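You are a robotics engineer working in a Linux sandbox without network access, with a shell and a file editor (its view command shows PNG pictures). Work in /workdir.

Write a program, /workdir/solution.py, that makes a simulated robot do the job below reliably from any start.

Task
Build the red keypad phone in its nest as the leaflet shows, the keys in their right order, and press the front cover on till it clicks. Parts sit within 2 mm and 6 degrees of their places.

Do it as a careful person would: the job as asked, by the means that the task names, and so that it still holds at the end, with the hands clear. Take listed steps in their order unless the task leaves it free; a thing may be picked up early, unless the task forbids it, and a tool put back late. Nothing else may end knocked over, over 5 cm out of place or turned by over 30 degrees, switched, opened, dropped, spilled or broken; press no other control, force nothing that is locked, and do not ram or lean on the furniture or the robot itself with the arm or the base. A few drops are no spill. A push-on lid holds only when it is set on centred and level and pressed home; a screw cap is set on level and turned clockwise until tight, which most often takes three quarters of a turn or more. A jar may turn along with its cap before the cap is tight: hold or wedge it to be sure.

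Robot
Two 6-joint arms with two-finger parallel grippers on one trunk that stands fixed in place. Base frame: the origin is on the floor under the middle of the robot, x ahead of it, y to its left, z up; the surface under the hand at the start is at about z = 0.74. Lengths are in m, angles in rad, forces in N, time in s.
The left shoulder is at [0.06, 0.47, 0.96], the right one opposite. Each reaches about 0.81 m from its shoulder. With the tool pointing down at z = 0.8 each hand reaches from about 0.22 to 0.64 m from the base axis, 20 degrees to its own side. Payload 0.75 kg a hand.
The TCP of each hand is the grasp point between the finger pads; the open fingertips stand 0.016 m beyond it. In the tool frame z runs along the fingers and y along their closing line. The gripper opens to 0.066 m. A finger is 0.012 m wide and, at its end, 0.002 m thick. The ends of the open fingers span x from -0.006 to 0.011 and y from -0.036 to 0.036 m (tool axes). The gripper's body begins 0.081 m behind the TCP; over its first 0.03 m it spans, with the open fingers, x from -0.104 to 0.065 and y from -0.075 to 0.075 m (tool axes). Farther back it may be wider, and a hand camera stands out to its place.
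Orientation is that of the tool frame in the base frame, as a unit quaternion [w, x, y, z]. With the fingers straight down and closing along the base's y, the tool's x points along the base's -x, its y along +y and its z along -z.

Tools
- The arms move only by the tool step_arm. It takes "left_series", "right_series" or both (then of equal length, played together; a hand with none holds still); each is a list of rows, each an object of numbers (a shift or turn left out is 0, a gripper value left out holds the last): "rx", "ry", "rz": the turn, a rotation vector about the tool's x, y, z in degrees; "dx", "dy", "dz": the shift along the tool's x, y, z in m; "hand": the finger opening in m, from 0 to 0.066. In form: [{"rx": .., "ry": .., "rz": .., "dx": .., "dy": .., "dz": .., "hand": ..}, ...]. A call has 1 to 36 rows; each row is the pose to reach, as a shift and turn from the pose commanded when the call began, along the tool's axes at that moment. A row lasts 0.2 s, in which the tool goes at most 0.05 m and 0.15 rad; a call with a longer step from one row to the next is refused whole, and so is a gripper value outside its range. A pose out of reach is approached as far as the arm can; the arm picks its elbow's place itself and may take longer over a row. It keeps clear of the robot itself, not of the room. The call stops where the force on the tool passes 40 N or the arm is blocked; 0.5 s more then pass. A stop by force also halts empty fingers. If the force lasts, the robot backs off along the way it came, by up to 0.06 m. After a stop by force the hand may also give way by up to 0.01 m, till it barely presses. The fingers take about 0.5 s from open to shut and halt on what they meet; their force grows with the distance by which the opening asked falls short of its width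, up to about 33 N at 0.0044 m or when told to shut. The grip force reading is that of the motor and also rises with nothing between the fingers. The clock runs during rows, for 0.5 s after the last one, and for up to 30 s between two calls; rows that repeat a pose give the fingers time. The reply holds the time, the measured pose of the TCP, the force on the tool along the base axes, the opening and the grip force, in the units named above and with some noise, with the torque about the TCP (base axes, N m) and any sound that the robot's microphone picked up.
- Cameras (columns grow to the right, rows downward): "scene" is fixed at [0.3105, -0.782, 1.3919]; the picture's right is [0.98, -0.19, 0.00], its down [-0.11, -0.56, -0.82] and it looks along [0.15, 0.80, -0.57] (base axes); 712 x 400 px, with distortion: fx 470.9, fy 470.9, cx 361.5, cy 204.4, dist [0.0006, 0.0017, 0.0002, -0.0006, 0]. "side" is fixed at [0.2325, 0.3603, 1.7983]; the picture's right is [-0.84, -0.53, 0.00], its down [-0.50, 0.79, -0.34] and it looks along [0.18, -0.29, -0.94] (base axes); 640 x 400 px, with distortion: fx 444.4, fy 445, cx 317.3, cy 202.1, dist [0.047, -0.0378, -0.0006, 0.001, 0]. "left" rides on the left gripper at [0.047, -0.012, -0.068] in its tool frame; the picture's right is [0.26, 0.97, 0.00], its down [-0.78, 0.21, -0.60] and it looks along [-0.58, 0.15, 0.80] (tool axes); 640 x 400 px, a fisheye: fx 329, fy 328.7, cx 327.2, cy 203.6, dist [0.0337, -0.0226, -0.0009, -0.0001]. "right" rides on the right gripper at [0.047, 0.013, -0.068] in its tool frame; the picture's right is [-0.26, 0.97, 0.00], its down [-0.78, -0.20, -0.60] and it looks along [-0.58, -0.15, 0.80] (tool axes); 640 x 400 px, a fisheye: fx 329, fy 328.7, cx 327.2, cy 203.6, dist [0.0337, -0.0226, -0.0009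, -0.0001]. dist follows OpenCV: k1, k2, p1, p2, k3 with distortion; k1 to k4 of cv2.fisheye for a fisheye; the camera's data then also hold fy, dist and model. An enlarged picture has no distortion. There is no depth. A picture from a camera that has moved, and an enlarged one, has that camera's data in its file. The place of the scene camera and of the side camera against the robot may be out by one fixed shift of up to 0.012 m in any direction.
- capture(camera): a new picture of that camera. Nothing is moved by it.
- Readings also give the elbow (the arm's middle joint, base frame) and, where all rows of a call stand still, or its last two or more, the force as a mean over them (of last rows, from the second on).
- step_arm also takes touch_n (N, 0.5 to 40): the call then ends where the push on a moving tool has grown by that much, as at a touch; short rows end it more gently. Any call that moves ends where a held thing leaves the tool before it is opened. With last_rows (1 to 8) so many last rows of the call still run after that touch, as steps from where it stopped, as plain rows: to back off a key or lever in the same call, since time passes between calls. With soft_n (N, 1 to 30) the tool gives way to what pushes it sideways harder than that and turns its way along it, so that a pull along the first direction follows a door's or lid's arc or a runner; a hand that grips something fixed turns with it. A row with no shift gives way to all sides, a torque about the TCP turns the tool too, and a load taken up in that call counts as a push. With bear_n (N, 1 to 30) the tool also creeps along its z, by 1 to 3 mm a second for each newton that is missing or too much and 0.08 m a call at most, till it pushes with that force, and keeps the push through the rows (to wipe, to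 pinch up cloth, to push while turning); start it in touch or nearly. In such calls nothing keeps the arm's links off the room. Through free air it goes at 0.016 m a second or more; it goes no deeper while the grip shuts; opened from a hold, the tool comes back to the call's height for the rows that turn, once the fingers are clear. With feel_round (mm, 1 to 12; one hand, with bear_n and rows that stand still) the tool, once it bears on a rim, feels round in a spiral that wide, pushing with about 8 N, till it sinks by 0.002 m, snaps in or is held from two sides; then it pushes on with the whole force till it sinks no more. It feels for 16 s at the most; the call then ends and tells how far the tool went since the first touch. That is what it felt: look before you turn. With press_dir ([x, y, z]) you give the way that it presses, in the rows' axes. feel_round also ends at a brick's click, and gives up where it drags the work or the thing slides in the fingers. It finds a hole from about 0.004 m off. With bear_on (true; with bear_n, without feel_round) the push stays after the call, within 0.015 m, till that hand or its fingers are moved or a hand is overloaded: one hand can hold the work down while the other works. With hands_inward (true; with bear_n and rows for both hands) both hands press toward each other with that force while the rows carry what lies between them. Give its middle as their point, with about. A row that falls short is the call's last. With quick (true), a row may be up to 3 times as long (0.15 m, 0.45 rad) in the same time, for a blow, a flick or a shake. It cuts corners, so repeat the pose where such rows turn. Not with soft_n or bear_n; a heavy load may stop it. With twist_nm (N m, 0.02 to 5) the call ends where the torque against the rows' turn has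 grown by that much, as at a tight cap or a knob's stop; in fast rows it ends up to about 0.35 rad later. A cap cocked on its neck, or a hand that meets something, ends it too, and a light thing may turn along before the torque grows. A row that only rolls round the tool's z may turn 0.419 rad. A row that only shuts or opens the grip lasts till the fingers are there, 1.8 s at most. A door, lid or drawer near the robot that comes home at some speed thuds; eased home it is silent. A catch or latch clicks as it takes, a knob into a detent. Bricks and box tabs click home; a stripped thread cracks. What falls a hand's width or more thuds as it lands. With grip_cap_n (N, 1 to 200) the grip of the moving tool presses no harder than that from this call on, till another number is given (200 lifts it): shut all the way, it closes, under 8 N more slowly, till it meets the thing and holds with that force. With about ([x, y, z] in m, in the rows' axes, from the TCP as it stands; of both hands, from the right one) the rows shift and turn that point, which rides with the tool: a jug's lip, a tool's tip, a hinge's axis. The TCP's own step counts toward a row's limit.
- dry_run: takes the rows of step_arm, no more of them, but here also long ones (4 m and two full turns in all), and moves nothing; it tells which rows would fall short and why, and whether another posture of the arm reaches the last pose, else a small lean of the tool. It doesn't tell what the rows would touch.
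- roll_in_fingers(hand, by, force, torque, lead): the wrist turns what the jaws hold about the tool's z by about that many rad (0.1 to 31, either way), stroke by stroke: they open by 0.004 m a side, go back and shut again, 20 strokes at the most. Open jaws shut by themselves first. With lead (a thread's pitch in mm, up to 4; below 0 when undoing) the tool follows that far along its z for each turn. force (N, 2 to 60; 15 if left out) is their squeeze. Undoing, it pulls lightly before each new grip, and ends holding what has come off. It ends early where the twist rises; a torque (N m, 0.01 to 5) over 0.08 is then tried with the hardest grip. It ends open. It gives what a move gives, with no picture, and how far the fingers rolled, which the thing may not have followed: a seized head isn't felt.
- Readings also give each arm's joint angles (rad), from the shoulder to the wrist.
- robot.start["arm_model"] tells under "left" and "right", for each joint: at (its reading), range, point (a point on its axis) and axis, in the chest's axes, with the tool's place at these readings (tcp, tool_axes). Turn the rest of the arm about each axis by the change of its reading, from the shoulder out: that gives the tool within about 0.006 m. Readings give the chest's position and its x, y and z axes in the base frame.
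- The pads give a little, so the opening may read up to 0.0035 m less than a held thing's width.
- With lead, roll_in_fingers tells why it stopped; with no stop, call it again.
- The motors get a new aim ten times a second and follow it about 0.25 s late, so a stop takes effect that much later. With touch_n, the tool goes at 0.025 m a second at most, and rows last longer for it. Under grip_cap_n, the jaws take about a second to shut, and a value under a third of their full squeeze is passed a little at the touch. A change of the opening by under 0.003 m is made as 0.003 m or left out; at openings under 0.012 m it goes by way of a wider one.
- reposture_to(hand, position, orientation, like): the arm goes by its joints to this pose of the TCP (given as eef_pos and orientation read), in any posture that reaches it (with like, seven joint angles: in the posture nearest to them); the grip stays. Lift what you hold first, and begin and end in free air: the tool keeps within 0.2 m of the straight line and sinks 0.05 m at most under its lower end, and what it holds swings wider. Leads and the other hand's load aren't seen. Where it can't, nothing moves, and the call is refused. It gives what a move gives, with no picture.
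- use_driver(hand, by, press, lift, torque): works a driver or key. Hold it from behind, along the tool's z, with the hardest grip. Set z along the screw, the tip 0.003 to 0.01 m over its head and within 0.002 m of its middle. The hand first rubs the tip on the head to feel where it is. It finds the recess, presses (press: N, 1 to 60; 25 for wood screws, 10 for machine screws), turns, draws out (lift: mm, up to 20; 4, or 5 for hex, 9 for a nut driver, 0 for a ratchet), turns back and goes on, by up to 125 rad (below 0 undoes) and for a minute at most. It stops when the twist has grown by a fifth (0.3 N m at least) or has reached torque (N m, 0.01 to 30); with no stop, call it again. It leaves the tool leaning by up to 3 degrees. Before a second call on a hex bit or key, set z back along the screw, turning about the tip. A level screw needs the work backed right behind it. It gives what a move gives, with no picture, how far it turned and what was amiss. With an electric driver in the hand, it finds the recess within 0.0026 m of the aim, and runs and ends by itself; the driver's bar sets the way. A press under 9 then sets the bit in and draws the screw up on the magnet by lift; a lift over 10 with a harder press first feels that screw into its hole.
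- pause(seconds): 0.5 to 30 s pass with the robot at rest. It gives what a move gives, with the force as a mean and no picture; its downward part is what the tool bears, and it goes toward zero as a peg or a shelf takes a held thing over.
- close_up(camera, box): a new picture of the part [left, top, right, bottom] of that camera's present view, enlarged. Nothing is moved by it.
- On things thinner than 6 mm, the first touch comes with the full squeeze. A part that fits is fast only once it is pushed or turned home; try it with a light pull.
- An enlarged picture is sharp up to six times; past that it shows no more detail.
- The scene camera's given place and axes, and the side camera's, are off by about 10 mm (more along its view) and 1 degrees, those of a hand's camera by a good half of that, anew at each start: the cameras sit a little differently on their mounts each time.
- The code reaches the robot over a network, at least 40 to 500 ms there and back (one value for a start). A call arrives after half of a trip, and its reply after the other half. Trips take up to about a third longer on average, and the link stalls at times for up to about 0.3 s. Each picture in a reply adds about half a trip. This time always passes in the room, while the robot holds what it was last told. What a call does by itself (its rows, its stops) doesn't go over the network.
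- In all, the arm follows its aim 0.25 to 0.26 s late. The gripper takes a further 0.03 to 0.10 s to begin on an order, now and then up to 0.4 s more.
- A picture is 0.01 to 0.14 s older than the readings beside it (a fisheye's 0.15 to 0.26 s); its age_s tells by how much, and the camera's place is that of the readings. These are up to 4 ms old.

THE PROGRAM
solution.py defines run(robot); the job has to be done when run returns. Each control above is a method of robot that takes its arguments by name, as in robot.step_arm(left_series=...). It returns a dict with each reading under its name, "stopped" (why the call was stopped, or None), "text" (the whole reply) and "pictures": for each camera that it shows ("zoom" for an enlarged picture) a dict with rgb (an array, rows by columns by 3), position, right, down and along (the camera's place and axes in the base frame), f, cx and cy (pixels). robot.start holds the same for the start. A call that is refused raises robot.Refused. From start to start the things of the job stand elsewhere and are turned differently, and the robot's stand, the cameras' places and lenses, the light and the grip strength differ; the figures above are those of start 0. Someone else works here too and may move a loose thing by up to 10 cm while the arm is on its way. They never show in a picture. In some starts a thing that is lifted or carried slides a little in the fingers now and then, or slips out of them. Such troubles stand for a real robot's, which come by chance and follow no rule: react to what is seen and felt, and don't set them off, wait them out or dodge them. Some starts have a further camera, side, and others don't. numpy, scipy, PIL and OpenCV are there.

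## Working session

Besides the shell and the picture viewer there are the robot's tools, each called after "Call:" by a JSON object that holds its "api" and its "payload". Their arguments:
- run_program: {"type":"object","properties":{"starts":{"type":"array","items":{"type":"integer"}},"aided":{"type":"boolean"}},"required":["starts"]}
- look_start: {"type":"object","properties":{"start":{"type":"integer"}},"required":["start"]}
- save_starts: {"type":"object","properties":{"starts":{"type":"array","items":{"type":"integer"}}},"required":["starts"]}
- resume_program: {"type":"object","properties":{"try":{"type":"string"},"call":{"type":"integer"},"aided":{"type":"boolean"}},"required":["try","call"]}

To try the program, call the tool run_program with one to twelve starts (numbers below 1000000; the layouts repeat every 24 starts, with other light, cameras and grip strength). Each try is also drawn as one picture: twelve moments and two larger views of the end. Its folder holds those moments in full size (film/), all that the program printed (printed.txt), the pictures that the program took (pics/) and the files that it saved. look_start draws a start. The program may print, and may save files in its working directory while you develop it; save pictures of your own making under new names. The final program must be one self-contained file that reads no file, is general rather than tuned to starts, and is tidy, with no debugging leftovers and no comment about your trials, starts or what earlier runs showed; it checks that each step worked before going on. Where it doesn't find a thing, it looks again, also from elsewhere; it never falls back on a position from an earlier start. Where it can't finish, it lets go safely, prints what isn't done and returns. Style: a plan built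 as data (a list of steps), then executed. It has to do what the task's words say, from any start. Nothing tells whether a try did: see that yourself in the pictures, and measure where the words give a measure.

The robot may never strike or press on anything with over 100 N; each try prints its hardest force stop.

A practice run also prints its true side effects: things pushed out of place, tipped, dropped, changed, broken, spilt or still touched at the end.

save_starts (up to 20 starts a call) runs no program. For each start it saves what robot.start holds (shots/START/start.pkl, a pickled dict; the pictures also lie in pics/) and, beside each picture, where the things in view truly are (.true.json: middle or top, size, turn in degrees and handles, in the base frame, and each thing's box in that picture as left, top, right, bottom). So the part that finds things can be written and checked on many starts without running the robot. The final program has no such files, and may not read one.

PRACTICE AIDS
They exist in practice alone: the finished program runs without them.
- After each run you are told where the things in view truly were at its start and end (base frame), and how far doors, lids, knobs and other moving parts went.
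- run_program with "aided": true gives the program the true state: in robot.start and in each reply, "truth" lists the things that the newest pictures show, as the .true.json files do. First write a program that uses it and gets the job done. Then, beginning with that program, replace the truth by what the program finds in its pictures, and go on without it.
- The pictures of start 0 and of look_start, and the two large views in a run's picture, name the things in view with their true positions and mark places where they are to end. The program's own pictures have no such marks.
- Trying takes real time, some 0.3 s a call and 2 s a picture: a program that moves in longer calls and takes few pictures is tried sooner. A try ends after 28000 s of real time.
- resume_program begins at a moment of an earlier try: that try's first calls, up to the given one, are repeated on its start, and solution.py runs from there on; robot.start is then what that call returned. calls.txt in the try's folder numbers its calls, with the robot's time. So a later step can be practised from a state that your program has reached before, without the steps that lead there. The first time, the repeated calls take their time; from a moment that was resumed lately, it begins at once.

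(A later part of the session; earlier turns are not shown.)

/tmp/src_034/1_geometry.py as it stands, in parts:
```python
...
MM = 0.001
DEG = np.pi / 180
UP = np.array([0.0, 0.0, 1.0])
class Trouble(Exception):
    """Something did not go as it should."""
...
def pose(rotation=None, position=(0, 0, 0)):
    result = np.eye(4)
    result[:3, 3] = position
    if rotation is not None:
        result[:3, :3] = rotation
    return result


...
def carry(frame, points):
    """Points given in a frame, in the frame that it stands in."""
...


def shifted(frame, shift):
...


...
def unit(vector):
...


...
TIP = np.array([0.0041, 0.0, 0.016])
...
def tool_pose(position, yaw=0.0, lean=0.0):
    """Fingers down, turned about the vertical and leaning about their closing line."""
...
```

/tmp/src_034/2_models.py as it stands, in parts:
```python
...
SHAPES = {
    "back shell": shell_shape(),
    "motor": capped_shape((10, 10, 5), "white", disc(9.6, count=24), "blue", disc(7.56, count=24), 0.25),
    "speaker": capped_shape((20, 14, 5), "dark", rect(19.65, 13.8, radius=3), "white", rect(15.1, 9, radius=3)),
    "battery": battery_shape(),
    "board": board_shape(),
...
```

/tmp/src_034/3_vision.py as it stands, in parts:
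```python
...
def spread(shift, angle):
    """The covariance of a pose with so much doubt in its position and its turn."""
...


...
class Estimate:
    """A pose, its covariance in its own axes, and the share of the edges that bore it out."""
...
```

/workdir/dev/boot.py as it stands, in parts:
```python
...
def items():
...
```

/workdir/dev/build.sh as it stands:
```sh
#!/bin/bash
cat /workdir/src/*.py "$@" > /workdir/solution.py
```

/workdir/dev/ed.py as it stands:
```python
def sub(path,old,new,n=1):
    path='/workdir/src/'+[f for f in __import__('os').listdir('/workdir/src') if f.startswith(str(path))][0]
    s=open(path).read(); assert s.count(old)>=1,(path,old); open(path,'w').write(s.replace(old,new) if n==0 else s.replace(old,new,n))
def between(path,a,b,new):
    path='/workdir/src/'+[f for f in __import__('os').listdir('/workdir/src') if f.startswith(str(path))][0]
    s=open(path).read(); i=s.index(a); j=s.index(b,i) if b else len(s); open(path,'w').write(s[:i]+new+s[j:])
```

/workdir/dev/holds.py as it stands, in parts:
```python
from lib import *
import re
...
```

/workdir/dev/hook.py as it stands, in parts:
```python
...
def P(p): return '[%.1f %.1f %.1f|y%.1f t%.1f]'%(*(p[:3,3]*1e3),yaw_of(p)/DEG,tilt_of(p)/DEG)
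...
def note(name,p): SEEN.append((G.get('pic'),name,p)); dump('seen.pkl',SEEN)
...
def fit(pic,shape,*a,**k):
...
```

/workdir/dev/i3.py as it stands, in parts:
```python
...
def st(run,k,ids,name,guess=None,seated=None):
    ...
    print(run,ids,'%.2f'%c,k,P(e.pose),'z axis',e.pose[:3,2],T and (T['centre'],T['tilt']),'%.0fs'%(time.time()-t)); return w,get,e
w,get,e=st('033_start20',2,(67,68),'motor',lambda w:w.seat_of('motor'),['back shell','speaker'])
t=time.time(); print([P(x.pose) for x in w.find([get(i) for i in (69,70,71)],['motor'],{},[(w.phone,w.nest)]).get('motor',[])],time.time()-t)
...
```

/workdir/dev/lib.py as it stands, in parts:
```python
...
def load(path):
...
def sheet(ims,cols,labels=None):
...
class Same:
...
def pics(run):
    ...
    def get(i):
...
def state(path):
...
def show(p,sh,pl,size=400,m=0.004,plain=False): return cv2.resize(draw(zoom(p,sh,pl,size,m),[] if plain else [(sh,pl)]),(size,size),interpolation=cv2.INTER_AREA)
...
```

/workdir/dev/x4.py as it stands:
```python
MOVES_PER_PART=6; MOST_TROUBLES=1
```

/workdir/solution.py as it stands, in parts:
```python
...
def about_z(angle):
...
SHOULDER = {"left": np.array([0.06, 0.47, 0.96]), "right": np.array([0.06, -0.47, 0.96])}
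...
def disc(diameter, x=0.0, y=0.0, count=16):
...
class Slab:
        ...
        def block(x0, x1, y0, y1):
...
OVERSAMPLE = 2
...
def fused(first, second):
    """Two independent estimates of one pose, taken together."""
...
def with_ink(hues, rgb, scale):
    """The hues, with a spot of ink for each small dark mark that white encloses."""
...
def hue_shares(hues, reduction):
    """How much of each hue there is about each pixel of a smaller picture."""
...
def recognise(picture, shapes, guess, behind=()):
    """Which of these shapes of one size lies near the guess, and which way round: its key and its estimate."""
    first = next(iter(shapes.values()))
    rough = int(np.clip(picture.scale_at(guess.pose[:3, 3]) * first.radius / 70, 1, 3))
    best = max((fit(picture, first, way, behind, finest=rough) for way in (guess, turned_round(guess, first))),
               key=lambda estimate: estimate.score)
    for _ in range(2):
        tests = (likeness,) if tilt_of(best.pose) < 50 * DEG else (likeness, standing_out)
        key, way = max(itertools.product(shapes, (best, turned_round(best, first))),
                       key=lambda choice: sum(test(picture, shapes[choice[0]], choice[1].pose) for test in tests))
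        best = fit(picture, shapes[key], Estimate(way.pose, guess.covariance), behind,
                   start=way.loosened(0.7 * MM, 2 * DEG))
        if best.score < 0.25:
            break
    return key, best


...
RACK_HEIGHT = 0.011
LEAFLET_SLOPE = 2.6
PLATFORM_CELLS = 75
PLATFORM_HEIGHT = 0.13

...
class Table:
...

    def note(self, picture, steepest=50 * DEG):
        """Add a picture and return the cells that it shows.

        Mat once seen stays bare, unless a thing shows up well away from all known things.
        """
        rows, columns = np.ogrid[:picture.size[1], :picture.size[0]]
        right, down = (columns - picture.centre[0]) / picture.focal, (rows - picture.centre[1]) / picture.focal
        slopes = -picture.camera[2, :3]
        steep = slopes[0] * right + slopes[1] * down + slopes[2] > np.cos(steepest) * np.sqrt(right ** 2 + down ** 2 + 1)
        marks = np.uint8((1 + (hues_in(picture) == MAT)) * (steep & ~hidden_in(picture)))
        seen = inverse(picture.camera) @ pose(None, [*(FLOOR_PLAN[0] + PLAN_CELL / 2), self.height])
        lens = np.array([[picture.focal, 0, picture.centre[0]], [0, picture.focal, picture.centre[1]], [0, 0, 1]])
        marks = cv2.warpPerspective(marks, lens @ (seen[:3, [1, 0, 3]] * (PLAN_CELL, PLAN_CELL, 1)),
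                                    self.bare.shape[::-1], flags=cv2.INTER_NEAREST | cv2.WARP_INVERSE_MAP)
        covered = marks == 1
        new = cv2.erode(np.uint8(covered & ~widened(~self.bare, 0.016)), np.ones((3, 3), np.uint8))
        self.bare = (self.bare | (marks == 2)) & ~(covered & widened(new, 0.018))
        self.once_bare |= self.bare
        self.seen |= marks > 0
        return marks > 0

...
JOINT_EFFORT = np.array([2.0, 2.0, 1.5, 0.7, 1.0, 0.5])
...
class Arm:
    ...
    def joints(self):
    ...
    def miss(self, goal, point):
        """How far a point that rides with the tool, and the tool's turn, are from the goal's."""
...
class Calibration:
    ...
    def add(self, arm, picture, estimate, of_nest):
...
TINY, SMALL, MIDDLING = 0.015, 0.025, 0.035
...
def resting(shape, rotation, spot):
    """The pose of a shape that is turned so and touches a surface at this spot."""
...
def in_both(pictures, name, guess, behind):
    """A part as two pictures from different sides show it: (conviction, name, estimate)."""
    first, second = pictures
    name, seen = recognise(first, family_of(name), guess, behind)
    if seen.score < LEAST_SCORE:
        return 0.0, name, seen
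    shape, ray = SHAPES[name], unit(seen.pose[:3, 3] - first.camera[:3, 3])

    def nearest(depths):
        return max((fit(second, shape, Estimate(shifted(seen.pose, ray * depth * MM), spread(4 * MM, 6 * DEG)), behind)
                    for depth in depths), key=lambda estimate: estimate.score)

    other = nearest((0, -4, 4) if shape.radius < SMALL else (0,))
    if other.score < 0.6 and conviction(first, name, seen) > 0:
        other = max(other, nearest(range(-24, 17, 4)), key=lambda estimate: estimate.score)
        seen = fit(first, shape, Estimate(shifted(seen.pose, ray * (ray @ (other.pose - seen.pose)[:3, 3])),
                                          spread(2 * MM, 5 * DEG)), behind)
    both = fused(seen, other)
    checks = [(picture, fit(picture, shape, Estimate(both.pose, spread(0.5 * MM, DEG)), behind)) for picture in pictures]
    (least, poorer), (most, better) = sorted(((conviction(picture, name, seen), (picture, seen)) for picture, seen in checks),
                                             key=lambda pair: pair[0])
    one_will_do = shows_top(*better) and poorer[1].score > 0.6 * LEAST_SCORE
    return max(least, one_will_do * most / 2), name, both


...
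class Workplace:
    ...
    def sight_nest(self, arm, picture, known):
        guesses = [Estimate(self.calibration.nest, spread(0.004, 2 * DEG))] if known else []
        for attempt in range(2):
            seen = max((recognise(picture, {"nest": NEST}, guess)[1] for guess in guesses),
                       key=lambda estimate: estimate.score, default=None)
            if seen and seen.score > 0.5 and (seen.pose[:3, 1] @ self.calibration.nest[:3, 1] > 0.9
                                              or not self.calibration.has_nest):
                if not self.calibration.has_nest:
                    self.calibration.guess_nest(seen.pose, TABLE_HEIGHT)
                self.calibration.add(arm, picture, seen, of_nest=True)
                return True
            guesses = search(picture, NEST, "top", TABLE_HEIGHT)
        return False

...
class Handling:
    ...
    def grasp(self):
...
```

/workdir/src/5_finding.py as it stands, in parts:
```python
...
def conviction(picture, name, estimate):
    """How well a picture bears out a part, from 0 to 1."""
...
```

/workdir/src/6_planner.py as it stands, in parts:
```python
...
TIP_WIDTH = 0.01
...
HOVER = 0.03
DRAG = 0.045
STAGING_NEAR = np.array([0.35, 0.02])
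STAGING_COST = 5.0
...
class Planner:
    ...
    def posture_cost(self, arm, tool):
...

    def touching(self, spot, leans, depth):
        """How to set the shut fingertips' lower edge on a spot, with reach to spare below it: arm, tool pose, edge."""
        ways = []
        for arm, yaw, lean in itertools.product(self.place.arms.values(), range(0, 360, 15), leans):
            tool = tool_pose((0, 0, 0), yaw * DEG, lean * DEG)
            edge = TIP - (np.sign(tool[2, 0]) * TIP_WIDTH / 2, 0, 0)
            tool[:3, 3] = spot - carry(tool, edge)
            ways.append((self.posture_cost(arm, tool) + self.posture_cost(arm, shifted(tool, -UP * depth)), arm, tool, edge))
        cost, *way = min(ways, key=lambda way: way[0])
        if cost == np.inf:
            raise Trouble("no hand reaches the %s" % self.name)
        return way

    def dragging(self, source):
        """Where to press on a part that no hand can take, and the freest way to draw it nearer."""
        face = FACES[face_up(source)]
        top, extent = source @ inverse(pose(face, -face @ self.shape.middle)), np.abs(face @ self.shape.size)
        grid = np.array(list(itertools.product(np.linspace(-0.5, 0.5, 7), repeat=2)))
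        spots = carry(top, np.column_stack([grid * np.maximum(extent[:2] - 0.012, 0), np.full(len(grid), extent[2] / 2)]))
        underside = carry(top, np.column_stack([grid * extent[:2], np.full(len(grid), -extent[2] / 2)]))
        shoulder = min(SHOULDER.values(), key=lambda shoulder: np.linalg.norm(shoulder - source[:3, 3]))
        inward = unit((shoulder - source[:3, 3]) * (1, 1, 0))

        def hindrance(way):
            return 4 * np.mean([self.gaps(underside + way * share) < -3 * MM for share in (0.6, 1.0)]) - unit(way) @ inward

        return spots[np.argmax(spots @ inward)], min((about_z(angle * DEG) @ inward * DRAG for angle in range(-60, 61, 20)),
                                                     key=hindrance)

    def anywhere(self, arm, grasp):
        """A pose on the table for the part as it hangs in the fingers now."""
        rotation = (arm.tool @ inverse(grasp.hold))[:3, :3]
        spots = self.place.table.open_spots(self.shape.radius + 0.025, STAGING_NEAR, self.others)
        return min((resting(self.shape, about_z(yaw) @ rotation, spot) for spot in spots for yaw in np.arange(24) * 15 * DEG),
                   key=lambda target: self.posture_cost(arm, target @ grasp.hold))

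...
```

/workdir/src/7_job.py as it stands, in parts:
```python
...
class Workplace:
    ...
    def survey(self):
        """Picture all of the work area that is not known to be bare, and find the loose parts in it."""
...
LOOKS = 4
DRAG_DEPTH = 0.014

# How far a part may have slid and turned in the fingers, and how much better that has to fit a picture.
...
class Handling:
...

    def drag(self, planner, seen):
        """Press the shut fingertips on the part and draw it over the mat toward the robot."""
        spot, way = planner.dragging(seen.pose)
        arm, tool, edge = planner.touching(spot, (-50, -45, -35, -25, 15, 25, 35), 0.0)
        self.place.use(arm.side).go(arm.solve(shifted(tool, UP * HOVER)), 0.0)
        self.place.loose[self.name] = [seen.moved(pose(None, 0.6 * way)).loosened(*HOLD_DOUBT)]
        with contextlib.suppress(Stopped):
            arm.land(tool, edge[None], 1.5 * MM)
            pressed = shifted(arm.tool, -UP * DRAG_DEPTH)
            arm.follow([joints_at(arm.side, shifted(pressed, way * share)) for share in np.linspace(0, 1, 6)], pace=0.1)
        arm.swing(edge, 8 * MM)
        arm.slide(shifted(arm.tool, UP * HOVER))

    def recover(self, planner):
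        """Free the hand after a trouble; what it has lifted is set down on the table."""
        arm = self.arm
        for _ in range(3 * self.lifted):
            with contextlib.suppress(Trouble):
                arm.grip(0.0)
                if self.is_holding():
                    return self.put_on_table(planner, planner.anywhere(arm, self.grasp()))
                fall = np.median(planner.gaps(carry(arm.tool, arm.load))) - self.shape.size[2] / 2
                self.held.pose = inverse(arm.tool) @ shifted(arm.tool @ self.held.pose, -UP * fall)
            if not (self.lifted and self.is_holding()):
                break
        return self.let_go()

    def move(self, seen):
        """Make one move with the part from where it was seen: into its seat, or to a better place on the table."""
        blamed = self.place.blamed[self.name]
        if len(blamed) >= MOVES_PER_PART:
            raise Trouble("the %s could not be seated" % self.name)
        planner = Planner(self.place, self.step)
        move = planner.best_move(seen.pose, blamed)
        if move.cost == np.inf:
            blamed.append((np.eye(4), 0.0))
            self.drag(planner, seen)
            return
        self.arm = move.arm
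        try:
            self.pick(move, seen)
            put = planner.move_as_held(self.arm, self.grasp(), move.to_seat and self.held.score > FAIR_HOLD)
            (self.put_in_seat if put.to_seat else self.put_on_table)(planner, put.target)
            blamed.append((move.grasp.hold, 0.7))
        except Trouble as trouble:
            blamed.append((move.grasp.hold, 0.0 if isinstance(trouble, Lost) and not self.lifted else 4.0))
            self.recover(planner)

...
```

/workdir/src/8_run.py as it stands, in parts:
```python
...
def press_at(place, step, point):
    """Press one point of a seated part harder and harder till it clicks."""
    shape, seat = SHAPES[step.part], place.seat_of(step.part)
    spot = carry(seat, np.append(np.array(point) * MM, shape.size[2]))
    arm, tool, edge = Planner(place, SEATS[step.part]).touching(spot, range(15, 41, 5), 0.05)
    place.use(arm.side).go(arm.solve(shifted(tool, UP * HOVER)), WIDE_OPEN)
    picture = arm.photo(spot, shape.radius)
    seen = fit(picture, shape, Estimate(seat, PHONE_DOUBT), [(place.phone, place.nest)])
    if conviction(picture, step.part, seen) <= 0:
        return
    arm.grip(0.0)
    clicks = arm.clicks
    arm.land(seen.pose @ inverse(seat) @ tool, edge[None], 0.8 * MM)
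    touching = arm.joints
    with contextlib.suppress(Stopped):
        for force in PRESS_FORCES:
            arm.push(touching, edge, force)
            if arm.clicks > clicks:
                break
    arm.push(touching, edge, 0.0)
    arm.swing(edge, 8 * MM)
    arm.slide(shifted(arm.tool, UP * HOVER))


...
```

```bash
cd /workdir/dev; export OMP_NUM_THREADS=1 OPENBLAS_NUM_THREADS=1; cp -r ../src /tmp/src_036
python - <<'E'
from ed import *
between(6,'    def dragging(self, source):','    def anywhere(','')
sub(6,'DRAG = 0.045\n','')
sub(7,'DRAG_DEPTH = 0.014\n','')
between(7,'    def drag(self, planner, seen):','    def recover(','')
sub(7,'''            blamed.append((np.eye(4), 0.0))
            self.drag(planner, seen)
            return
''','''            self.place.survey()
            raise Trouble("no hand can take the %s and put it down" % self.name)
''')
between(6,'    def touching(self, spot, leans, depth):','    def anywhere(','''    def pressing(self, spot):
        """How to set the shut fingertips' lower edge on a spot, with reach to spare below it: arm, tool pose, edge."""
        ways = []
        for arm, yaw, lean in itertools.product(self.place.arms.values(), range(0, 360, 15), range(15, 41, 5)):
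            tool = tool_pose((0, 0, 0), yaw * DEG, lean * DEG)
            edge = TIP - (np.sign(tool[2, 0]) * TIP_WIDTH / 2, 0, 0)
            tool[:3, 3] = spot - carry(tool, edge)
            ways.append((self.posture_cost(arm, tool) + self.posture_cost(arm, shifted(tool, -UP * 0.05)), arm, tool, edge))
        cost, *way = min(ways, key=lambda way: way[0])
        if cost == np.inf:
            raise Trouble("no hand reaches the %s" % self.name)
        return way

''')
sub(8,'.touching(spot, range(15, 41, 5), 0.05)','.pressing(spot)')
E
sed -i "/wrap(Handling,'drag'/d" hook.py
diff <(cat /tmp/src_034/6_planner.py | sed -n '/def pressing_pose/,/def anywhere/p') <(sed -n '/def pressing/,/def anywhere/p' ../src/6_planner.py)
cat > i5.py <<'E'
src=open('i3.py').read().split("w,get,e=st('033_start20'")[0]; exec(src)
for ids in ((56,57),(59,60)):
    try: st('034_start20',1,ids,'motor')
    except Exception as e: print(ids,'err',repr(e))
E
grep -n -E 'inspect motor|=====' ../runs/034_start20/log.txt | cut -c1-150 | head -20; grep -n -E 'inspect row|=====' ../runs/034_start11/log.txt | cut -c1-150 | tail -20; python i5.py
```

```text
0a1,14
>     def pressing(self, spot):
>         """How to set the shut fingertips' lower edge on a spot, with reach to spare below it: arm, tool pose, edge."""
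>         ways = []
>         for arm, yaw, lean in itertools.product(self.place.arms.values(), range(0, 360, 15), range(15, 41, 5)):
>             tool = tool_pose((0, 0, 0), yaw * DEG, lean * DEG)
>             edge = TIP - (np.sign(tool[2, 0]) * TIP_WIDTH / 2, 0, 0)
>             tool[:3, 3] = spot - carry(tool, edge)
>             ways.append((self.posture_cost(arm, tool) + self.posture_cost(arm, shifted(tool, -UP * 0.05)), arm, tool, edge))
>         cost, *way = min(ways, key=lambda way: way[0])
>         if cost == np.inf:
>             raise Trouble("no hand reaches the %s" % self.name)
>         return way
> 
>     def anywhere(self, arm, grasp):
8: 141  215.5 ===== 0 back shell (resume at call 141)
26: 186  309.6 ===== 1 motor (resume at call 186)
27: 192  321.2  inspect motor True pic 53 [497.8 277.0 754.0|y-91.0 t1.2] 0.67  cpu 1.1 T[490 282 751|y-90 t0]
44: 215  353.0  inspect motor True pic 57 [507.3 281.6 745.4|y-81.3 t86.5] 0.23  cpu 11.9 T[491 282 750|y-81 t92]
49: 226  388.9  inspect motor False pic 60 [507.3 281.6 745.4|y-81.3 t86.5] 0.23  cpu 13.9 T[491 282 750|y-81 t92]
51: 241  431.1  inspect motor False pic 65 [506.9 221.0 760.9|y-89.5 t91.5] 0.78  cpu 13.9 T[491 282 750|y-81 t92]
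52: 247  455.0  inspect motor False pic 67 [507.3 281.6 745.4|y-81.3 t86.5] 0.23  cpu 14.7 T[491 282 750|y-81 t92]
55: 349  644.7  inspect motor False pic 99 [556.9 -105.0 757.2|y-165.0 t93.8] 0.54  cpu 9.7 T[491 282 750|y-81 t92]
58: 451  822.8  inspect motor False pic 131 [499.8 279.0 752.9|y-86.2 t26.9] 0.52  cpu 13.7 T[491 282 750|y-81 t92]
61: 541 1025.3  inspect motor False pic 159 [662.2 -197.5 756.1|y-177.3 t88.4] 0.67  cpu 12.6 T[491 282 750|y-81 t92]
406:1068 1924.2  inspect row *0# False pic 203 [495.5 -36.9 746.9|y-83.6 t156.8] 0.64  cpu 26.7 T[489 78 758|y-90 t180]
407:1076 1970.3  inspect row *0# False pic 205 [479.4 82.7 739.0|y-90.1 t1.0] 0.71 off (-5.49 -6.47 -17.86|-0.6 0.7 -0.3) ps 0.52 0.49 cpu 4.8 T[489 7
410:1175 2159.3  inspect row *0# False pic 236 [494.8 -37.8 745.8|y-80.1 t150.8] 0.64  cpu 22.1 T[489 78 758|y-90 t180]
411:1181 2193.5  inspect row *0# False pic 238 [540.6 -50.7 743.8|y175.4 t158.0] 0.71  cpu 33.8 T[489 78 758|y-90 t180]
412:1189 2238.9  inspect row *0# True pic 240 [641.8 391.0 737.6|y90.0 t176.3] 0.53  cpu 50.4 T[489 78 758|y-90 t180]
417:1201 2296.3  inspect row *0# False pic 243 [641.8 391.0 737.6|y90.0 t176.3] 0.53  cpu 55.6 T[489 78 758|y-90 t180]
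419:1216 2359.2  inspect row *0# False pic 248 [638.3 389.6 751.2|y93.7 t162.8] 0.78  cpu 25.4 T[489 78 758|y-90 t180]
420:1222 2393.5  inspect row *0# False pic 250 [641.8 391.0 737.6|y90.0 t176.3] 0.53  cpu 71.9 T[489 78 758|y-90 t180]
423:1319 2593.7  inspect row *0# False pic 281 [579.6 279.6 749.5|y-174.4 t152.8] 0.80  cpu 26.4 T[489 78 758|y-90 t180]
424:1327 2636.5  inspect row *0# False pic 283 [538.8 -47.6 760.0|y0.2 t92.7] 0.80  cpu 27.4 T[489 78 758|y-90 t180]
425:1335 2681.7  inspect row *0# False pic 285 [635.6 386.7 744.8|y-93.4 t67.1] 0.71  cpu 40.6 T[489 78 758|y-90 t180]
426:1343 2727.5  inspect row *0# False pic 287 [496.2 -37.4 744.8|y-88.9 t157.9] 0.60  cpu 22.3 T[489 78 758|y-90 t180]
429:1446 2957.5  inspect row *0# False pic 319 [559.7 384.4 749.1|y87.9 t164.5] 0.67  cpu 22.7 T[489 78 758|y-90 t180]
430:1453 2994.2  inspect row *0# False pic 321 [641.3 389.2 744.4|y-92.7 t151.7] 0.65  cpu 46.8 T[489 78 758|y-90 t180]
431:1460 3037.7  inspect row *0# False pic 323 [581.8 286.4 745.5|y-0.8 t154.5] 0.68  cpu 21.2 T[489 78 758|y-90 t180]
432:1468 3077.1  inspect row *0# False pic 325 [496.4 -36.5 748.0|y-88.6 t156.4] 0.62  cpu 25.4 T[489 78 758|y-90 t180]
435:1575 3292.6  inspect row *0# False pic 358 [482.5 -121.3 739.7|y0.5 t97.0] 0.76  cpu 23.6 T[489 78 758|y-90 t180]
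436:1583 3333.0  inspect row *0# False pic 360 [568.6 372.2 752.2|y-0.9 t175.1] 0.69  cpu 18.1 T[489 78 758|y-90 t180]
437:1589 3361.3  inspect row *0# False pic 362 [560.7 388.8 745.6|y-89.1 t153.3] 0.65  cpu 20.9 T[489 78 758|y-90 t180]
438:1597 3400.5  inspect row *0# False pic 364 [496.5 -37.3 746.4|y-88.8 t157.6] 0.63  cpu 25.9 T[489 78 758|y-90 t180]
034_start20 (56, 57) 0.20 motor [507.1 281.3 745.8|y-81.4 t86.7] z axis [-0.99 -0.15  0.06] ([0.491, 0.282, 0.756], 92) 10s
034_start20 (59, 60) 0.00 motor [507.3 281.6 745.4|y-81.3 t86.5] z axis [-0.99 -0.15  0.06] ([0.491, 0.282, 0.756], 92) 14s
```

```bash
cd /workdir/dev; export OMP_NUM_THREADS=1 OPENBLAS_NUM_THREADS=1
cat > i6.py <<'E'
from holds import *
run='034_start20'; get,M=pics(run); w=state(run+'/state_1.pkl'); S=pickle.load(open('../runs/%s/seen.pkl'%run,'rb'))
g=[p for i,n,p in S if i==57 and n=='motor'][0]; sh=SHAPES['motor']; ims=[]
for i in (56,57,59,60):
    p=get(i); ims.append(show(p,sh,g,300,0.016))
sheet(ims,4)
E
python i6.py; sed -n 26,52p ../runs/034_start20/log.txt | cut -c1-170
```

```text
 186  309.6 ===== 1 motor (resume at call 186)
 192  321.2  inspect motor True pic 53 [497.8 277.0 754.0|y-91.0 t1.2] 0.67  cpu 1.1 T[490 282 751|y-90 t0]
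 192  321.2  plan l>seat c5.0 w10 o20 lean40 tip[1.4 0.8 4.5] tool tilt 40 [574.5 6.5 755.2|y-90.4 t0.4] cpu 2.1
 192  321.2  > pick
 195  328.7   see pic 54 [498.3 277.1 753.9|y-90.9 t1.1] 0.90 d (-0.09 0.44 -0.08|-0.0 -0.3 0.0) T[490 282 751|y-90 t0]
 197  331.2   settle n 1 miss [-1.  -0.  -1.  -0.1  0.3  0.2]
 199  333.0   settle n 1 miss [ 0.5  0.1 -0.3 -0.1  0.1  0.2]
 200  334.6   grip 0.0 -> 8.9 F 18.1
 203  337.3   see pic 55 [497.6 277.3 782.7|y-90.9 t1.1] 0.81 d (0.46 0.06 0.16|-0.0 0.1 -0.0) T[489 283 780|y-90 t0]
 203  337.3  as held l>seat c1.9 w10 o66 lean40 tip[0.9 0.7 4.4] tool tilt 40 [574.5 6.5 755.2|y-90.4 t0.4] room 1.6
 203  337.3  > put_in_seat
 203  337.3   FORCED after lift motor [497.6 277.3 782.7|y-90.9 t1.1]
 204  338.8   grip 16.9 -> 16.6 F 0.0
 205  340.2   grip 0.0 -> 0.0 F 25.3
 205  340.2   TROUBLE in put_in_seat Stopped forced drop pic 55
 205  340.2  > recover
 206  341.1   grip 0.0 -> 0.0 F 25.3
 207  342.3   grip 14.2 -> 14.1 F 0.0
 215  353.0  inspect motor True pic 57 [507.3 281.6 745.4|y-81.3 t86.5] 0.23  cpu 11.9 T[491 282 750|y-81 t92]
 215  353.0  plan l~>top c25.3 w5 o41 lean-36 tip[-1.   4.   1.6] tool tilt 42 [320.0 61.3 746.5|y0.0 t30.0] cpu 6.4
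 215  353.0  > pick
 218  377.7   TROUBLE in sight Lost the motor is not where it was pic 58
 218  377.7  > recover
 226  388.9  inspect motor False pic 60 [507.3 281.6 745.4|y-81.3 t86.5] 0.23  cpu 13.9 T[491 282 750|y-81 t92]
 235  413.2  look_round motor 1
 241  431.1  inspect motor False pic 65 [506.9 221.0 760.9|y-89.5 t91.5] 0.78  cpu 13.9 T[491 282 750|y-81 t92]
 247  455.0  inspect motor False pic 67 [507.3 281.6 745.4|y-81.3 t86.5] 0.23  cpu 14.7 T[491 282 750|y-81 t92]
```

View /workdir/dev/v.png

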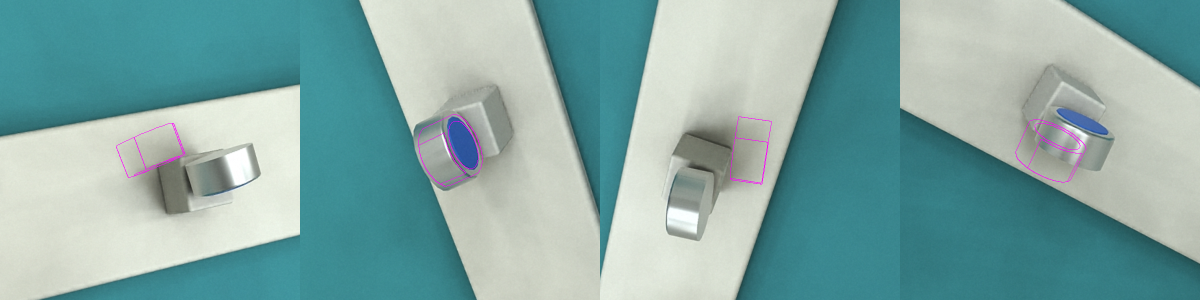

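```bash
cd /workdir/dev; export OMP_NUM_THREADS=1 OPENBLAS_NUM_THREADS=1
cat > i6.py <<'E'
from holds import *
run='034_start20'; get,M=pics(run); w=state(run+'/state_1.pkl'); S=pickle.load(open('../runs/%s/seen.pkl'%run,'rb'))
g=[p for i,n,p in S if i==57 and n=='motor'][0]; sh=SHAPES['motor']; a,b=get(57),get(56)
ray=unit(g[:3,3]-a.camera[:3,3]); ims=[]
for d in range(-24,17,4):
    s=shifted(g,ray*d*MM); e=fit(b,sh,Estimate(s,spread(4*MM,6*DEG))); e1=fit(a,sh,Estimate(s,spread(1*MM,4*DEG)))
    print(d,P(e.pose),'%.2f'%e.score,'%.2f'%conviction(b,'motor',e),'first %.2f %.2f'%(e1.score,conviction(a,'motor',e1)))
E
python i6.py; grep -n '"motor"' -A6 ../src/2_models.py | head -30; grep -n 'COLOURS = ' -A8 ../src/2_models.py
```

```text
-24 [497.3 275.9 766.4|y-81.1 t86.5] 0.06 0.00 first 0.49 0.35
-20 [496.8 276.6 763.1|y-80.8 t86.7] 0.07 0.00 first 0.52 0.41
-16 [500.9 277.9 759.3|y-82.0 t86.8] 0.20 0.00 first 0.60 0.49
-12 [501.3 278.1 756.3|y-81.5 t86.5] 0.05 0.00 first 0.59 0.50
-8 [505.5 279.8 752.4|y-82.3 t86.7] 0.16 0.00 first 0.58 0.49
-4 [507.2 280.9 748.8|y-83.0 t87.5] 0.37 0.00 first 0.53 0.44
0 [507.1 281.8 745.3|y-82.6 t87.3] 0.39 0.00 first 0.49 0.41
4 [510.0 282.5 742.0|y-81.9 t86.2] 0.04 0.00 first 0.46 0.37
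8 [510.5 283.7 738.3|y-82.1 t86.3] 0.04 0.00 first 0.45 0.36
12 [511.1 284.9 734.6|y-81.9 t86.7] 0.04 0.00 first 0.40 0.00
16 [513.9 286.1 731.1|y-81.4 t86.5] 0.01 0.00 first 0.41 0.00
270:    "motor": capped_shape((10, 10, 5), "white", disc(9.6, count=24), "blue", disc(7.56, count=24), 0.25),
271-    "speaker": capped_shape((20, 14, 5), "dark", rect(19.65, 13.8, radius=3), "white", rect(15.1, 9, radius=3)),
272-    "battery": battery_shape(),
273-    "board": board_shape(),
274-    "earpiece": capped_shape((14, 6, 3.5), "dark", rect(13.6, 5.7, radius=1), "yellow", rect(12.7, 4.9, radius=0.6)),
275-    "display": display_shape(),
276-    "key frame": frame_shape(),
5:COLOURS = {"mat": (66, 150, 153), "white": (228, 226, 212), "dark": (52, 52, 54), "red": (185, 48, 52),
6-           "green": (52, 130, 72), "blue": (62, 105, 200), "yellow": (232, 180, 60),
7-           "grey": (170, 170, 165), "navy": (35, 48, 66)}
8-CORNERS = ((1, 1), (-1, 1), (-1, -1), (1, -1))
9-WALL_SHADE = 0.62
10-
11-
12-def rect(width, length, x=0.0, y=0.0, radius=0.0):
13-    arc = np.linspace(0, 1, 5) if radius else [0]
```

```bash
cd /workdir/dev; export OMP_NUM_THREADS=1 OPENBLAS_NUM_THREADS=1
python - <<'E'
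from ed import *
between(5,'    shape, ray = SHAPES[name], unit(seen.pose','    both = fused(seen, other)','''    shape, ray = SHAPES[name], unit(seen.pose[:3, 3] - first.camera[:3, 3])
    other = max((fit(second, shape, Estimate(shifted(seen.pose, ray * depth * MM), spread(4 * MM, 6 * DEG)), behind)
                 for depth in ((0, -4, 4) if shape.radius < SMALL else (0,))), key=lambda estimate: estimate.score)
''')
E
cat > unused.py <<'E'
import ast,re,collections
s=open('/workdir/solution.py').read(); t=ast.parse(s); words=collections.Counter(re.findall(r'[A-Za-z_]\w*',s))
names=set()
for n in ast.walk(t):
    if isinstance(n,(ast.FunctionDef,ast.ClassDef)): names.add(n.name)
    elif isinstance(n,ast.Name) and isinstance(n.ctx,ast.Store): names.add(n.id)
    elif isinstance(n,ast.Attribute) and isinstance(n.ctx,ast.Store): names.add(n.attr)
    elif isinstance(n,(ast.Import,ast.ImportFrom)): names|={a.asname or a.name for a in n.names}
print('once:',[n for n in names if words[n]<2])
for f in ast.walk(t):
    if isinstance(f,ast.FunctionDef):
        loads={n.id for n in ast.walk(f) if isinstance(n,ast.Name) and isinstance(n.ctx,ast.Load)}
        st={n.id for n in ast.walk(f) if isinstance(n,ast.Name) and isinstance(n.ctx,ast.Store)}|{a.arg for a in f.args.args}
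        u=st-loads-{'_','self'}
        if u: print(f.name,u)
print('long:',[(i+1,len(l)) for i,l in enumerate(s.split('\n')) if len(l)>120], len(s.split('\n')))
E
./build.sh; python unused.py; sed -n 1,75p ../src/1_geometry.py
```

```text
once: ['attempt']
sight_nest {'attempt'}
long: [(252, 121), (378, 125), (804, 124), (860, 121), (1028, 121), (1338, 123), (1401, 126), (1599, 121), (1600, 126), (1711, 121), (1788, 124), (1877, 124), (1917, 123), (1931, 124), (1941, 126), (2180, 121), (2259, 122)] 2526
"""Build the red keypad phone in its nest.

The hand cameras are calibrated against the fingers and the nest, the parts are found by
fitting their shapes to pictures, and each is carried to its seat and checked there.
Poses are 4 x 4 matrices in the base frame; lengths are in m unless they are marked mm.
"""
import contextlib
import copy
import functools
import itertools
from dataclasses import dataclass, replace

import cv2
import numpy as np
from scipy.optimize import least_squares
from scipy.spatial.transform import Rotation

cv2.setNumThreads(1)

MM = 0.001
DEG = np.pi / 180
UP = np.array([0.0, 0.0, 1.0])


class Trouble(Exception):
    """Something did not go as it should."""


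class Stopped(Trouble):
    """The robot ended a move early."""


class Lost(Trouble):
    """A part is not where it was expected."""


# ---------------------------------------------------------------- poses

def turn(vector):
    """The rotation matrix of a rotation vector."""
    return cv2.Rodrigues(np.array(vector, float))[0]


def turn_vector(matrix):
    return cv2.Rodrigues(np.ascontiguousarray(matrix))[0].ravel()


def about_x(angle):
    c, s = np.cos(angle), np.sin(angle)
    return np.array([[1.0, 0, 0], [0, c, -s], [0, s, c]])


def about_y(angle):
    c, s = np.cos(angle), np.sin(angle)
    return np.array([[c, 0, s], [0, 1.0, 0], [-s, 0, c]])


def about_z(angle):
    c, s = np.cos(angle), np.sin(angle)
    return np.array([[c, -s, 0], [s, c, 0], [0, 0, 1.0]])


def pose(rotation=None, position=(0, 0, 0)):
    result = np.eye(4)
    result[:3, 3] = position
    if rotation is not None:
        result[:3, :3] = rotation
    return result


def inverse(frame):
    return pose(frame[:3, :3].T, -frame[:3, :3].T @ frame[:3, 3])


def carry(frame, points):
```

```bash
cd /workdir; for n in 252 378 804 860 1028 1338 1401 1599 1600 1711 1788 1877 1917 1931 1941 2180 2259; do sed -n "${n}p" solution.py; done; sed -n '/^def familiar_in/,/^def search/p' src/3_vision.py | head -60
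```

```text
        slabs += [Slab(colour, bottom, top, block(0, thick, -arm, thick), (), block(chamfer, thick, -arm, thick), shade),
        Slab("dark", 0, 2.4, span(-24.65, 24.65, -32, -24.15), (disc(3.2, 21, -29, 12), disc(3.2, -21, -29, 12)), shade=1.3),
    shares = hue_shares(with_ink(hues, colours[canvas], 4 * OVERSAMPLE / grain) if shape.lettered else hues, 4 * OVERSAMPLE)
        around = cv2.boxFilter(shares[hue] + 0.2 * unseen * min(amount / window[0] ** 2, 1), -1, window, normalize=False)
        steep = slopes[0] * right + slopes[1] * down + slopes[2] > np.cos(steepest) * np.sqrt(right ** 2 + down ** 2 + 1)
        """Sink along the shoulder's arc to a goal where something will stop the tool; return how far above it that was."""
                    cost = 4 * off + 3 * (farther - 1) + 0.25 * JOINT_EFFORT @ np.abs(joints - present) + 0.3 * abs(joints[3])
    checks = [(picture, fit(picture, shape, Estimate(both.pose, spread(0.5 * MM, DEG)), behind)) for picture in pictures]
    (least, poorer), (most, better) = sorted(((conviction(picture, name, seen), (picture, seen)) for picture, seen in checks),
    """What can be pinched when this face is up: a frame on its top with y across it, its length, width and thickness."""
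            (2 * abs(tilt) * self.shape.radius / MM, resting(self.shape, self.seat[:3, :3] @ about(tilt), self.seat[:3, 3]))
                rest = min((move.cost + self.pick_cost(move.arm, move.grasp, target)[0] for move in onward), default=np.inf)
        arms = [arm for arm in self.place.arms.values() if np.linalg.norm((source[:3, 3] - SHOULDER[arm.side])[:2]) < 0.82]
            ways.append((self.posture_cost(arm, tool) + self.posture_cost(arm, shifted(tool, -UP * 0.05)), arm, tool, edge))
        return min((resting(self.shape, about_z(yaw) @ rotation, spot) for spot in spots for yaw in np.arange(24) * 15 * DEG),
        """Look closely from two sides, other ones after each miss, at what lies near a guess. True if it is the part."""
        """The part near a guess, in a new picture. If it is missed twice in one place, it is taken to show too poorly."""
def familiar_in(picture, scene):
    """The pixels that have the hue which these (shape, pose) pairs give them."""
    canvas, colours, _ = render(picture, scene)
    canvas = canvas[::OVERSAMPLE, ::OVERSAMPLE]
    return (canvas > HIDDEN) & (hue_of(colours)[canvas] == hues_in(picture))


def with_ink(hues, rgb, scale):
    """The hues, with a spot of ink for each small dark mark that white encloses."""
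    light, hues = np.uint8(rgb[..., 0]), hues.copy()
    brightest = cv2.dilate(light, np.ones((int(4 * MM * scale) | 1,) * 2, np.uint8))
    stats = cv2.connectedComponentsWithStats(np.uint8((light < 0.7 * brightest) | (brightest < 100)), connectivity=4)[2]
    for left, top, width, height, _ in stats[1:]:
        if 1.7 * MM < max(width, height) / scale < 7.5 * MM:
            cv2.circle(hues, (int(left + width // 2), int(top + height // 2)), int(3.2 * MM * scale), INK, -1)
    return hues


def hue_shares(hues, reduction):
    """How much of each hue there is about each pixel of a smaller picture."""
    return np.array([cv2.GaussianBlur(cv2.resize((hues == hue).astype(np.float32), None, fx=1 / reduction,
                                                 fy=1 / reduction, interpolation=cv2.INTER_AREA), (0, 0), 1.1)
                     for hue in range(INK + 1)])


@functools.cache
def probes_of(shape, face):
    """Points on a face of the shape and round it, in groups by the hue to expect, with that hue's share."""
    extent = np.abs(FACES[face] @ shape.size)
    grain = float(np.clip(shape.radius / 14, 0.55 * MM, 3 * MM))
    count = 4 * (int(extent[:2].max() / grain) + 12)
    to_face = pose(FACES[face], -FACES[face] @ shape.middle - UP * extent[2] / 2)
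    view = Picture(np.zeros((count, count, 3)), 4 / grain, np.full(2, (count - 1) / 2), pose(about_x(np.pi), UP))
    canvas, colours, _ = render(view, [(shape, to_face)])
    hues = hue_of(colours)[canvas]
    shares = hue_shares(with_ink(hues, colours[canvas], 4 * OVERSAMPLE / grain) if shape.lettered else hues, 4 * OVERSAMPLE)
    x, y = (np.mgrid[:count // 4, :count // 4][::-1] - (count / 4 - 1) / 2) * grain * np.array([1, -1])[:, None, None]
    outside = np.maximum(np.abs(x) - extent[0] / 2, np.abs(y) - extent[1] / 2) / grain
    groups = []
    for hue, share in enumerate(shares):
        chosen = (outside > 1.5) & (outside < 3) if hue == MAT else share > max(0.6 * share.max(), 0.12)
        points = np.column_stack([x[chosen], y[chosen], np.zeros(chosen.sum())])
        if len(points):
            order = [0]
            while len(order) < min(len(points), 20):
                order.append(np.linalg.norm(points[:, None] - points[order], axis=2).min(axis=1).argmax())
            groups.append((hue, points[order], share[chosen][order], share[outside < 0].sum()))
    return to_face, grain, groups


def search(picture, shape, face, height, allowed=None, count=3, behind=()):
```

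```bash
cd /workdir/dev; export OMP_NUM_THREADS=1 OPENBLAS_NUM_THREADS=1
python - <<'E'
from ed import *
sub(2,'''block(0, thick, -arm, thick), (), block(chamfer, thick, -arm, thick), shade),''','''block(0, thick, -arm, thick), (),
                       block(chamfer, thick, -arm, thick), shade),''')
sub(2,'''(disc(3.2, 21, -29, 12), disc(3.2, -21, -29, 12)), shade=1.3),''','''(disc(3.2, 21, -29, 12), disc(3.2, -21, -29, 12)),
             shade=1.3),''')
sub(3,'''    shares = hue_shares(with_ink(hues, colours[canvas], 4 * OVERSAMPLE / grain) if shape.lettered else hues, 4 * OVERSAMPLE)
''','''    hues = with_ink(hues, colours[canvas], 4 * OVERSAMPLE / grain) if shape.lettered else hues
    shares = hue_shares(hues, 4 * OVERSAMPLE)
''')
sub(3,'''        around = cv2.boxFilter(shares[hue] + 0.2 * unseen * min(amount / window[0] ** 2, 1), -1, window, normalize=False)
''','''        possible = shares[hue] + 0.2 * unseen * min(amount / window[0] ** 2, 1)
        around = cv2.boxFilter(possible, -1, window, normalize=False)
''')
sub(4,'''        steep = slopes[0] * right + slopes[1] * down + slopes[2] > np.cos(steepest) * np.sqrt(right ** 2 + down ** 2 + 1)
''','''        steep = (slopes[0] * right + slopes[1] * down + slopes[2]) / np.sqrt(right ** 2 + down ** 2 + 1) > STEEP_VIEW
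''')
sub(4,'def note(self, picture, steepest=50 * DEG):','def note(self, picture):')
sub(4,'LEAFLET_SLOPE = 2.6\n','LEAFLET_SLOPE = 2.6\nSTEEP_VIEW = np.cos(50 * DEG)\n')
sub(4,'''to a goal where something will stop the tool; return how far above it that was."""''','''to a goal where something stops the tool; return how far short that was."""''')
sub(4,'''                    cost = 4 * off + 3 * (farther - 1) + 0.25 * JOINT_EFFORT @ np.abs(joints - present) + 0.3 * abs(joints[3])
''','''                    effort = 0.25 * JOINT_EFFORT @ np.abs(joints - present) + 0.3 * abs(joints[3])
                    cost = 4 * off + 3 * (farther - 1) + effort
''')
between(5,'    checks = [(picture, fit(picture, shape, Estimate(both.pose','    one_will_do','''    near = Estimate(both.pose, spread(0.5 * MM, DEG))
    checks = [(picture, fit(picture, shape, near, behind)) for picture in pictures]
    (least, poorer), (most, better) = sorted(((conviction(check[0], name, check[1]), check) for check in checks),
                                             key=lambda pair: pair[0])
''')
sub(6,'''"""What can be pinched when this face is up: a frame on its top with y across it, its length, width and thickness."""''','''"""What can be pinched when this face is up: a frame on its top with y across it, length, width and thickness."""''')
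sub(6,'''            (2 * abs(tilt) * self.shape.radius / MM, resting(self.shape, self.seat[:3, :3] @ about(tilt), self.seat[:3, 3]))
''','''            (2 * abs(tilt) * self.shape.radius / MM,
             resting(self.shape, self.seat[:3, :3] @ about(tilt), self.seat[:3, 3]))
''')
sub(6,'''for move in onward), default=np.inf)''','''for move in onward),
                           default=np.inf)''')
sub(6,'''        arms = [arm for arm in self.place.arms.values() if np.linalg.norm((source[:3, 3] - SHOULDER[arm.side])[:2]) < 0.82]
''','''        arms = [arm for side, arm in self.place.arms.items() if np.hypot(*(source[:3, 3] - SHOULDER[side])[:2]) < 0.82]
''')
sub(6,'''            ways.append((self.posture_cost(arm, tool) + self.posture_cost(arm, shifted(tool, -UP * 0.05)), arm, tool, edge))
''','''            cost = self.posture_cost(arm, tool) + self.posture_cost(arm, shifted(tool, -UP * 0.05))
            ways.append((cost, arm, tool, edge))
''')
sub(6,'''        return min((resting(self.shape, about_z(yaw) @ rotation, spot) for spot in spots for yaw in np.arange(24) * 15 * DEG),
                   key=lambda target: self.posture_cost(arm, target @ grasp.hold))
''','''        targets = [resting(self.shape, about_z(yaw * DEG) @ rotation, spot)
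                   for spot in spots for yaw in range(0, 360, 15)]
        return min(targets, key=lambda target: self.posture_cost(arm, target @ grasp.hold))
''')
sub(7,'''"""Look closely from two sides, other ones after each miss, at what lies near a guess. True if it is the part."""''','''"""Whether the part lies near a guess, by a close look from two sides, which change after each miss."""''')
sub(7,'''"""The part near a guess, in a new picture. If it is missed twice in one place, it is taken to show too poorly."""''','''"""The part near a guess, in a new picture. Missed twice in one place, it is taken to show too poorly."""''')
sub(7,'for attempt in range(2):','for _ in range(2):')
E
grep -n 'note(' ../src/*.py; ./build.sh; python unused.py; python i3.py 2>&1 | cut -c1-200 | head -20; ./build.sh hook.py x4.py; python -c "import ast;ast.parse(open('../solution.py').read())"
```

```text
../src/4_arm.py:77:    def note(self, picture):
../src/4_arm.py:109:            self.note(picture.arm.posed(picture))
../src/7_job.py:214:            shown = table.terrain(~widened(~table.note(pictures[-1]), 0.02)).at(spots)
../src/7_job.py:240:            self.table.note(picture)
../src/7_job.py:260:            self.table.note(picture)
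once: []
long: [] 2537
033_start20 (67, 68) 0.26 motor [573.6 3.5 759.2|y4.2 t91.4] z axis [-0.09  1.   -0.03] ([0.567, 0.013, 0.756], 92) 7s
['[573.3 3.3 748.4|y-174.6 t91.4]'] 10.350558519363403
  motor      t91 l>seat c21 w10 o20 l40 tip[1 1 5] 4s
033_start19 (153, 154) 0.25 row *0# [551.3 -156.8 751.0|y-87.2 t27.5] z axis [0.01 0.46 0.89] ([0.546, -0.161, 0.752], 27) 25s
028_start7 (99, 100) 0.64 display [588.1 -89.2 742.7|y-97.2 t179.5] z axis [ 0.    0.01 -1.  ] ([0.584, -0.094, 0.742], 180) 2s
['[588.6 -88.9 742.7|y-97.3 t177.7]', '[547.8 -82.4 743.6|y0.6 t176.8]'] 2.690162420272827
  display    t178 r>far side t78 c45 w42 o52 l-40 tip[0 7 0] 2s
```

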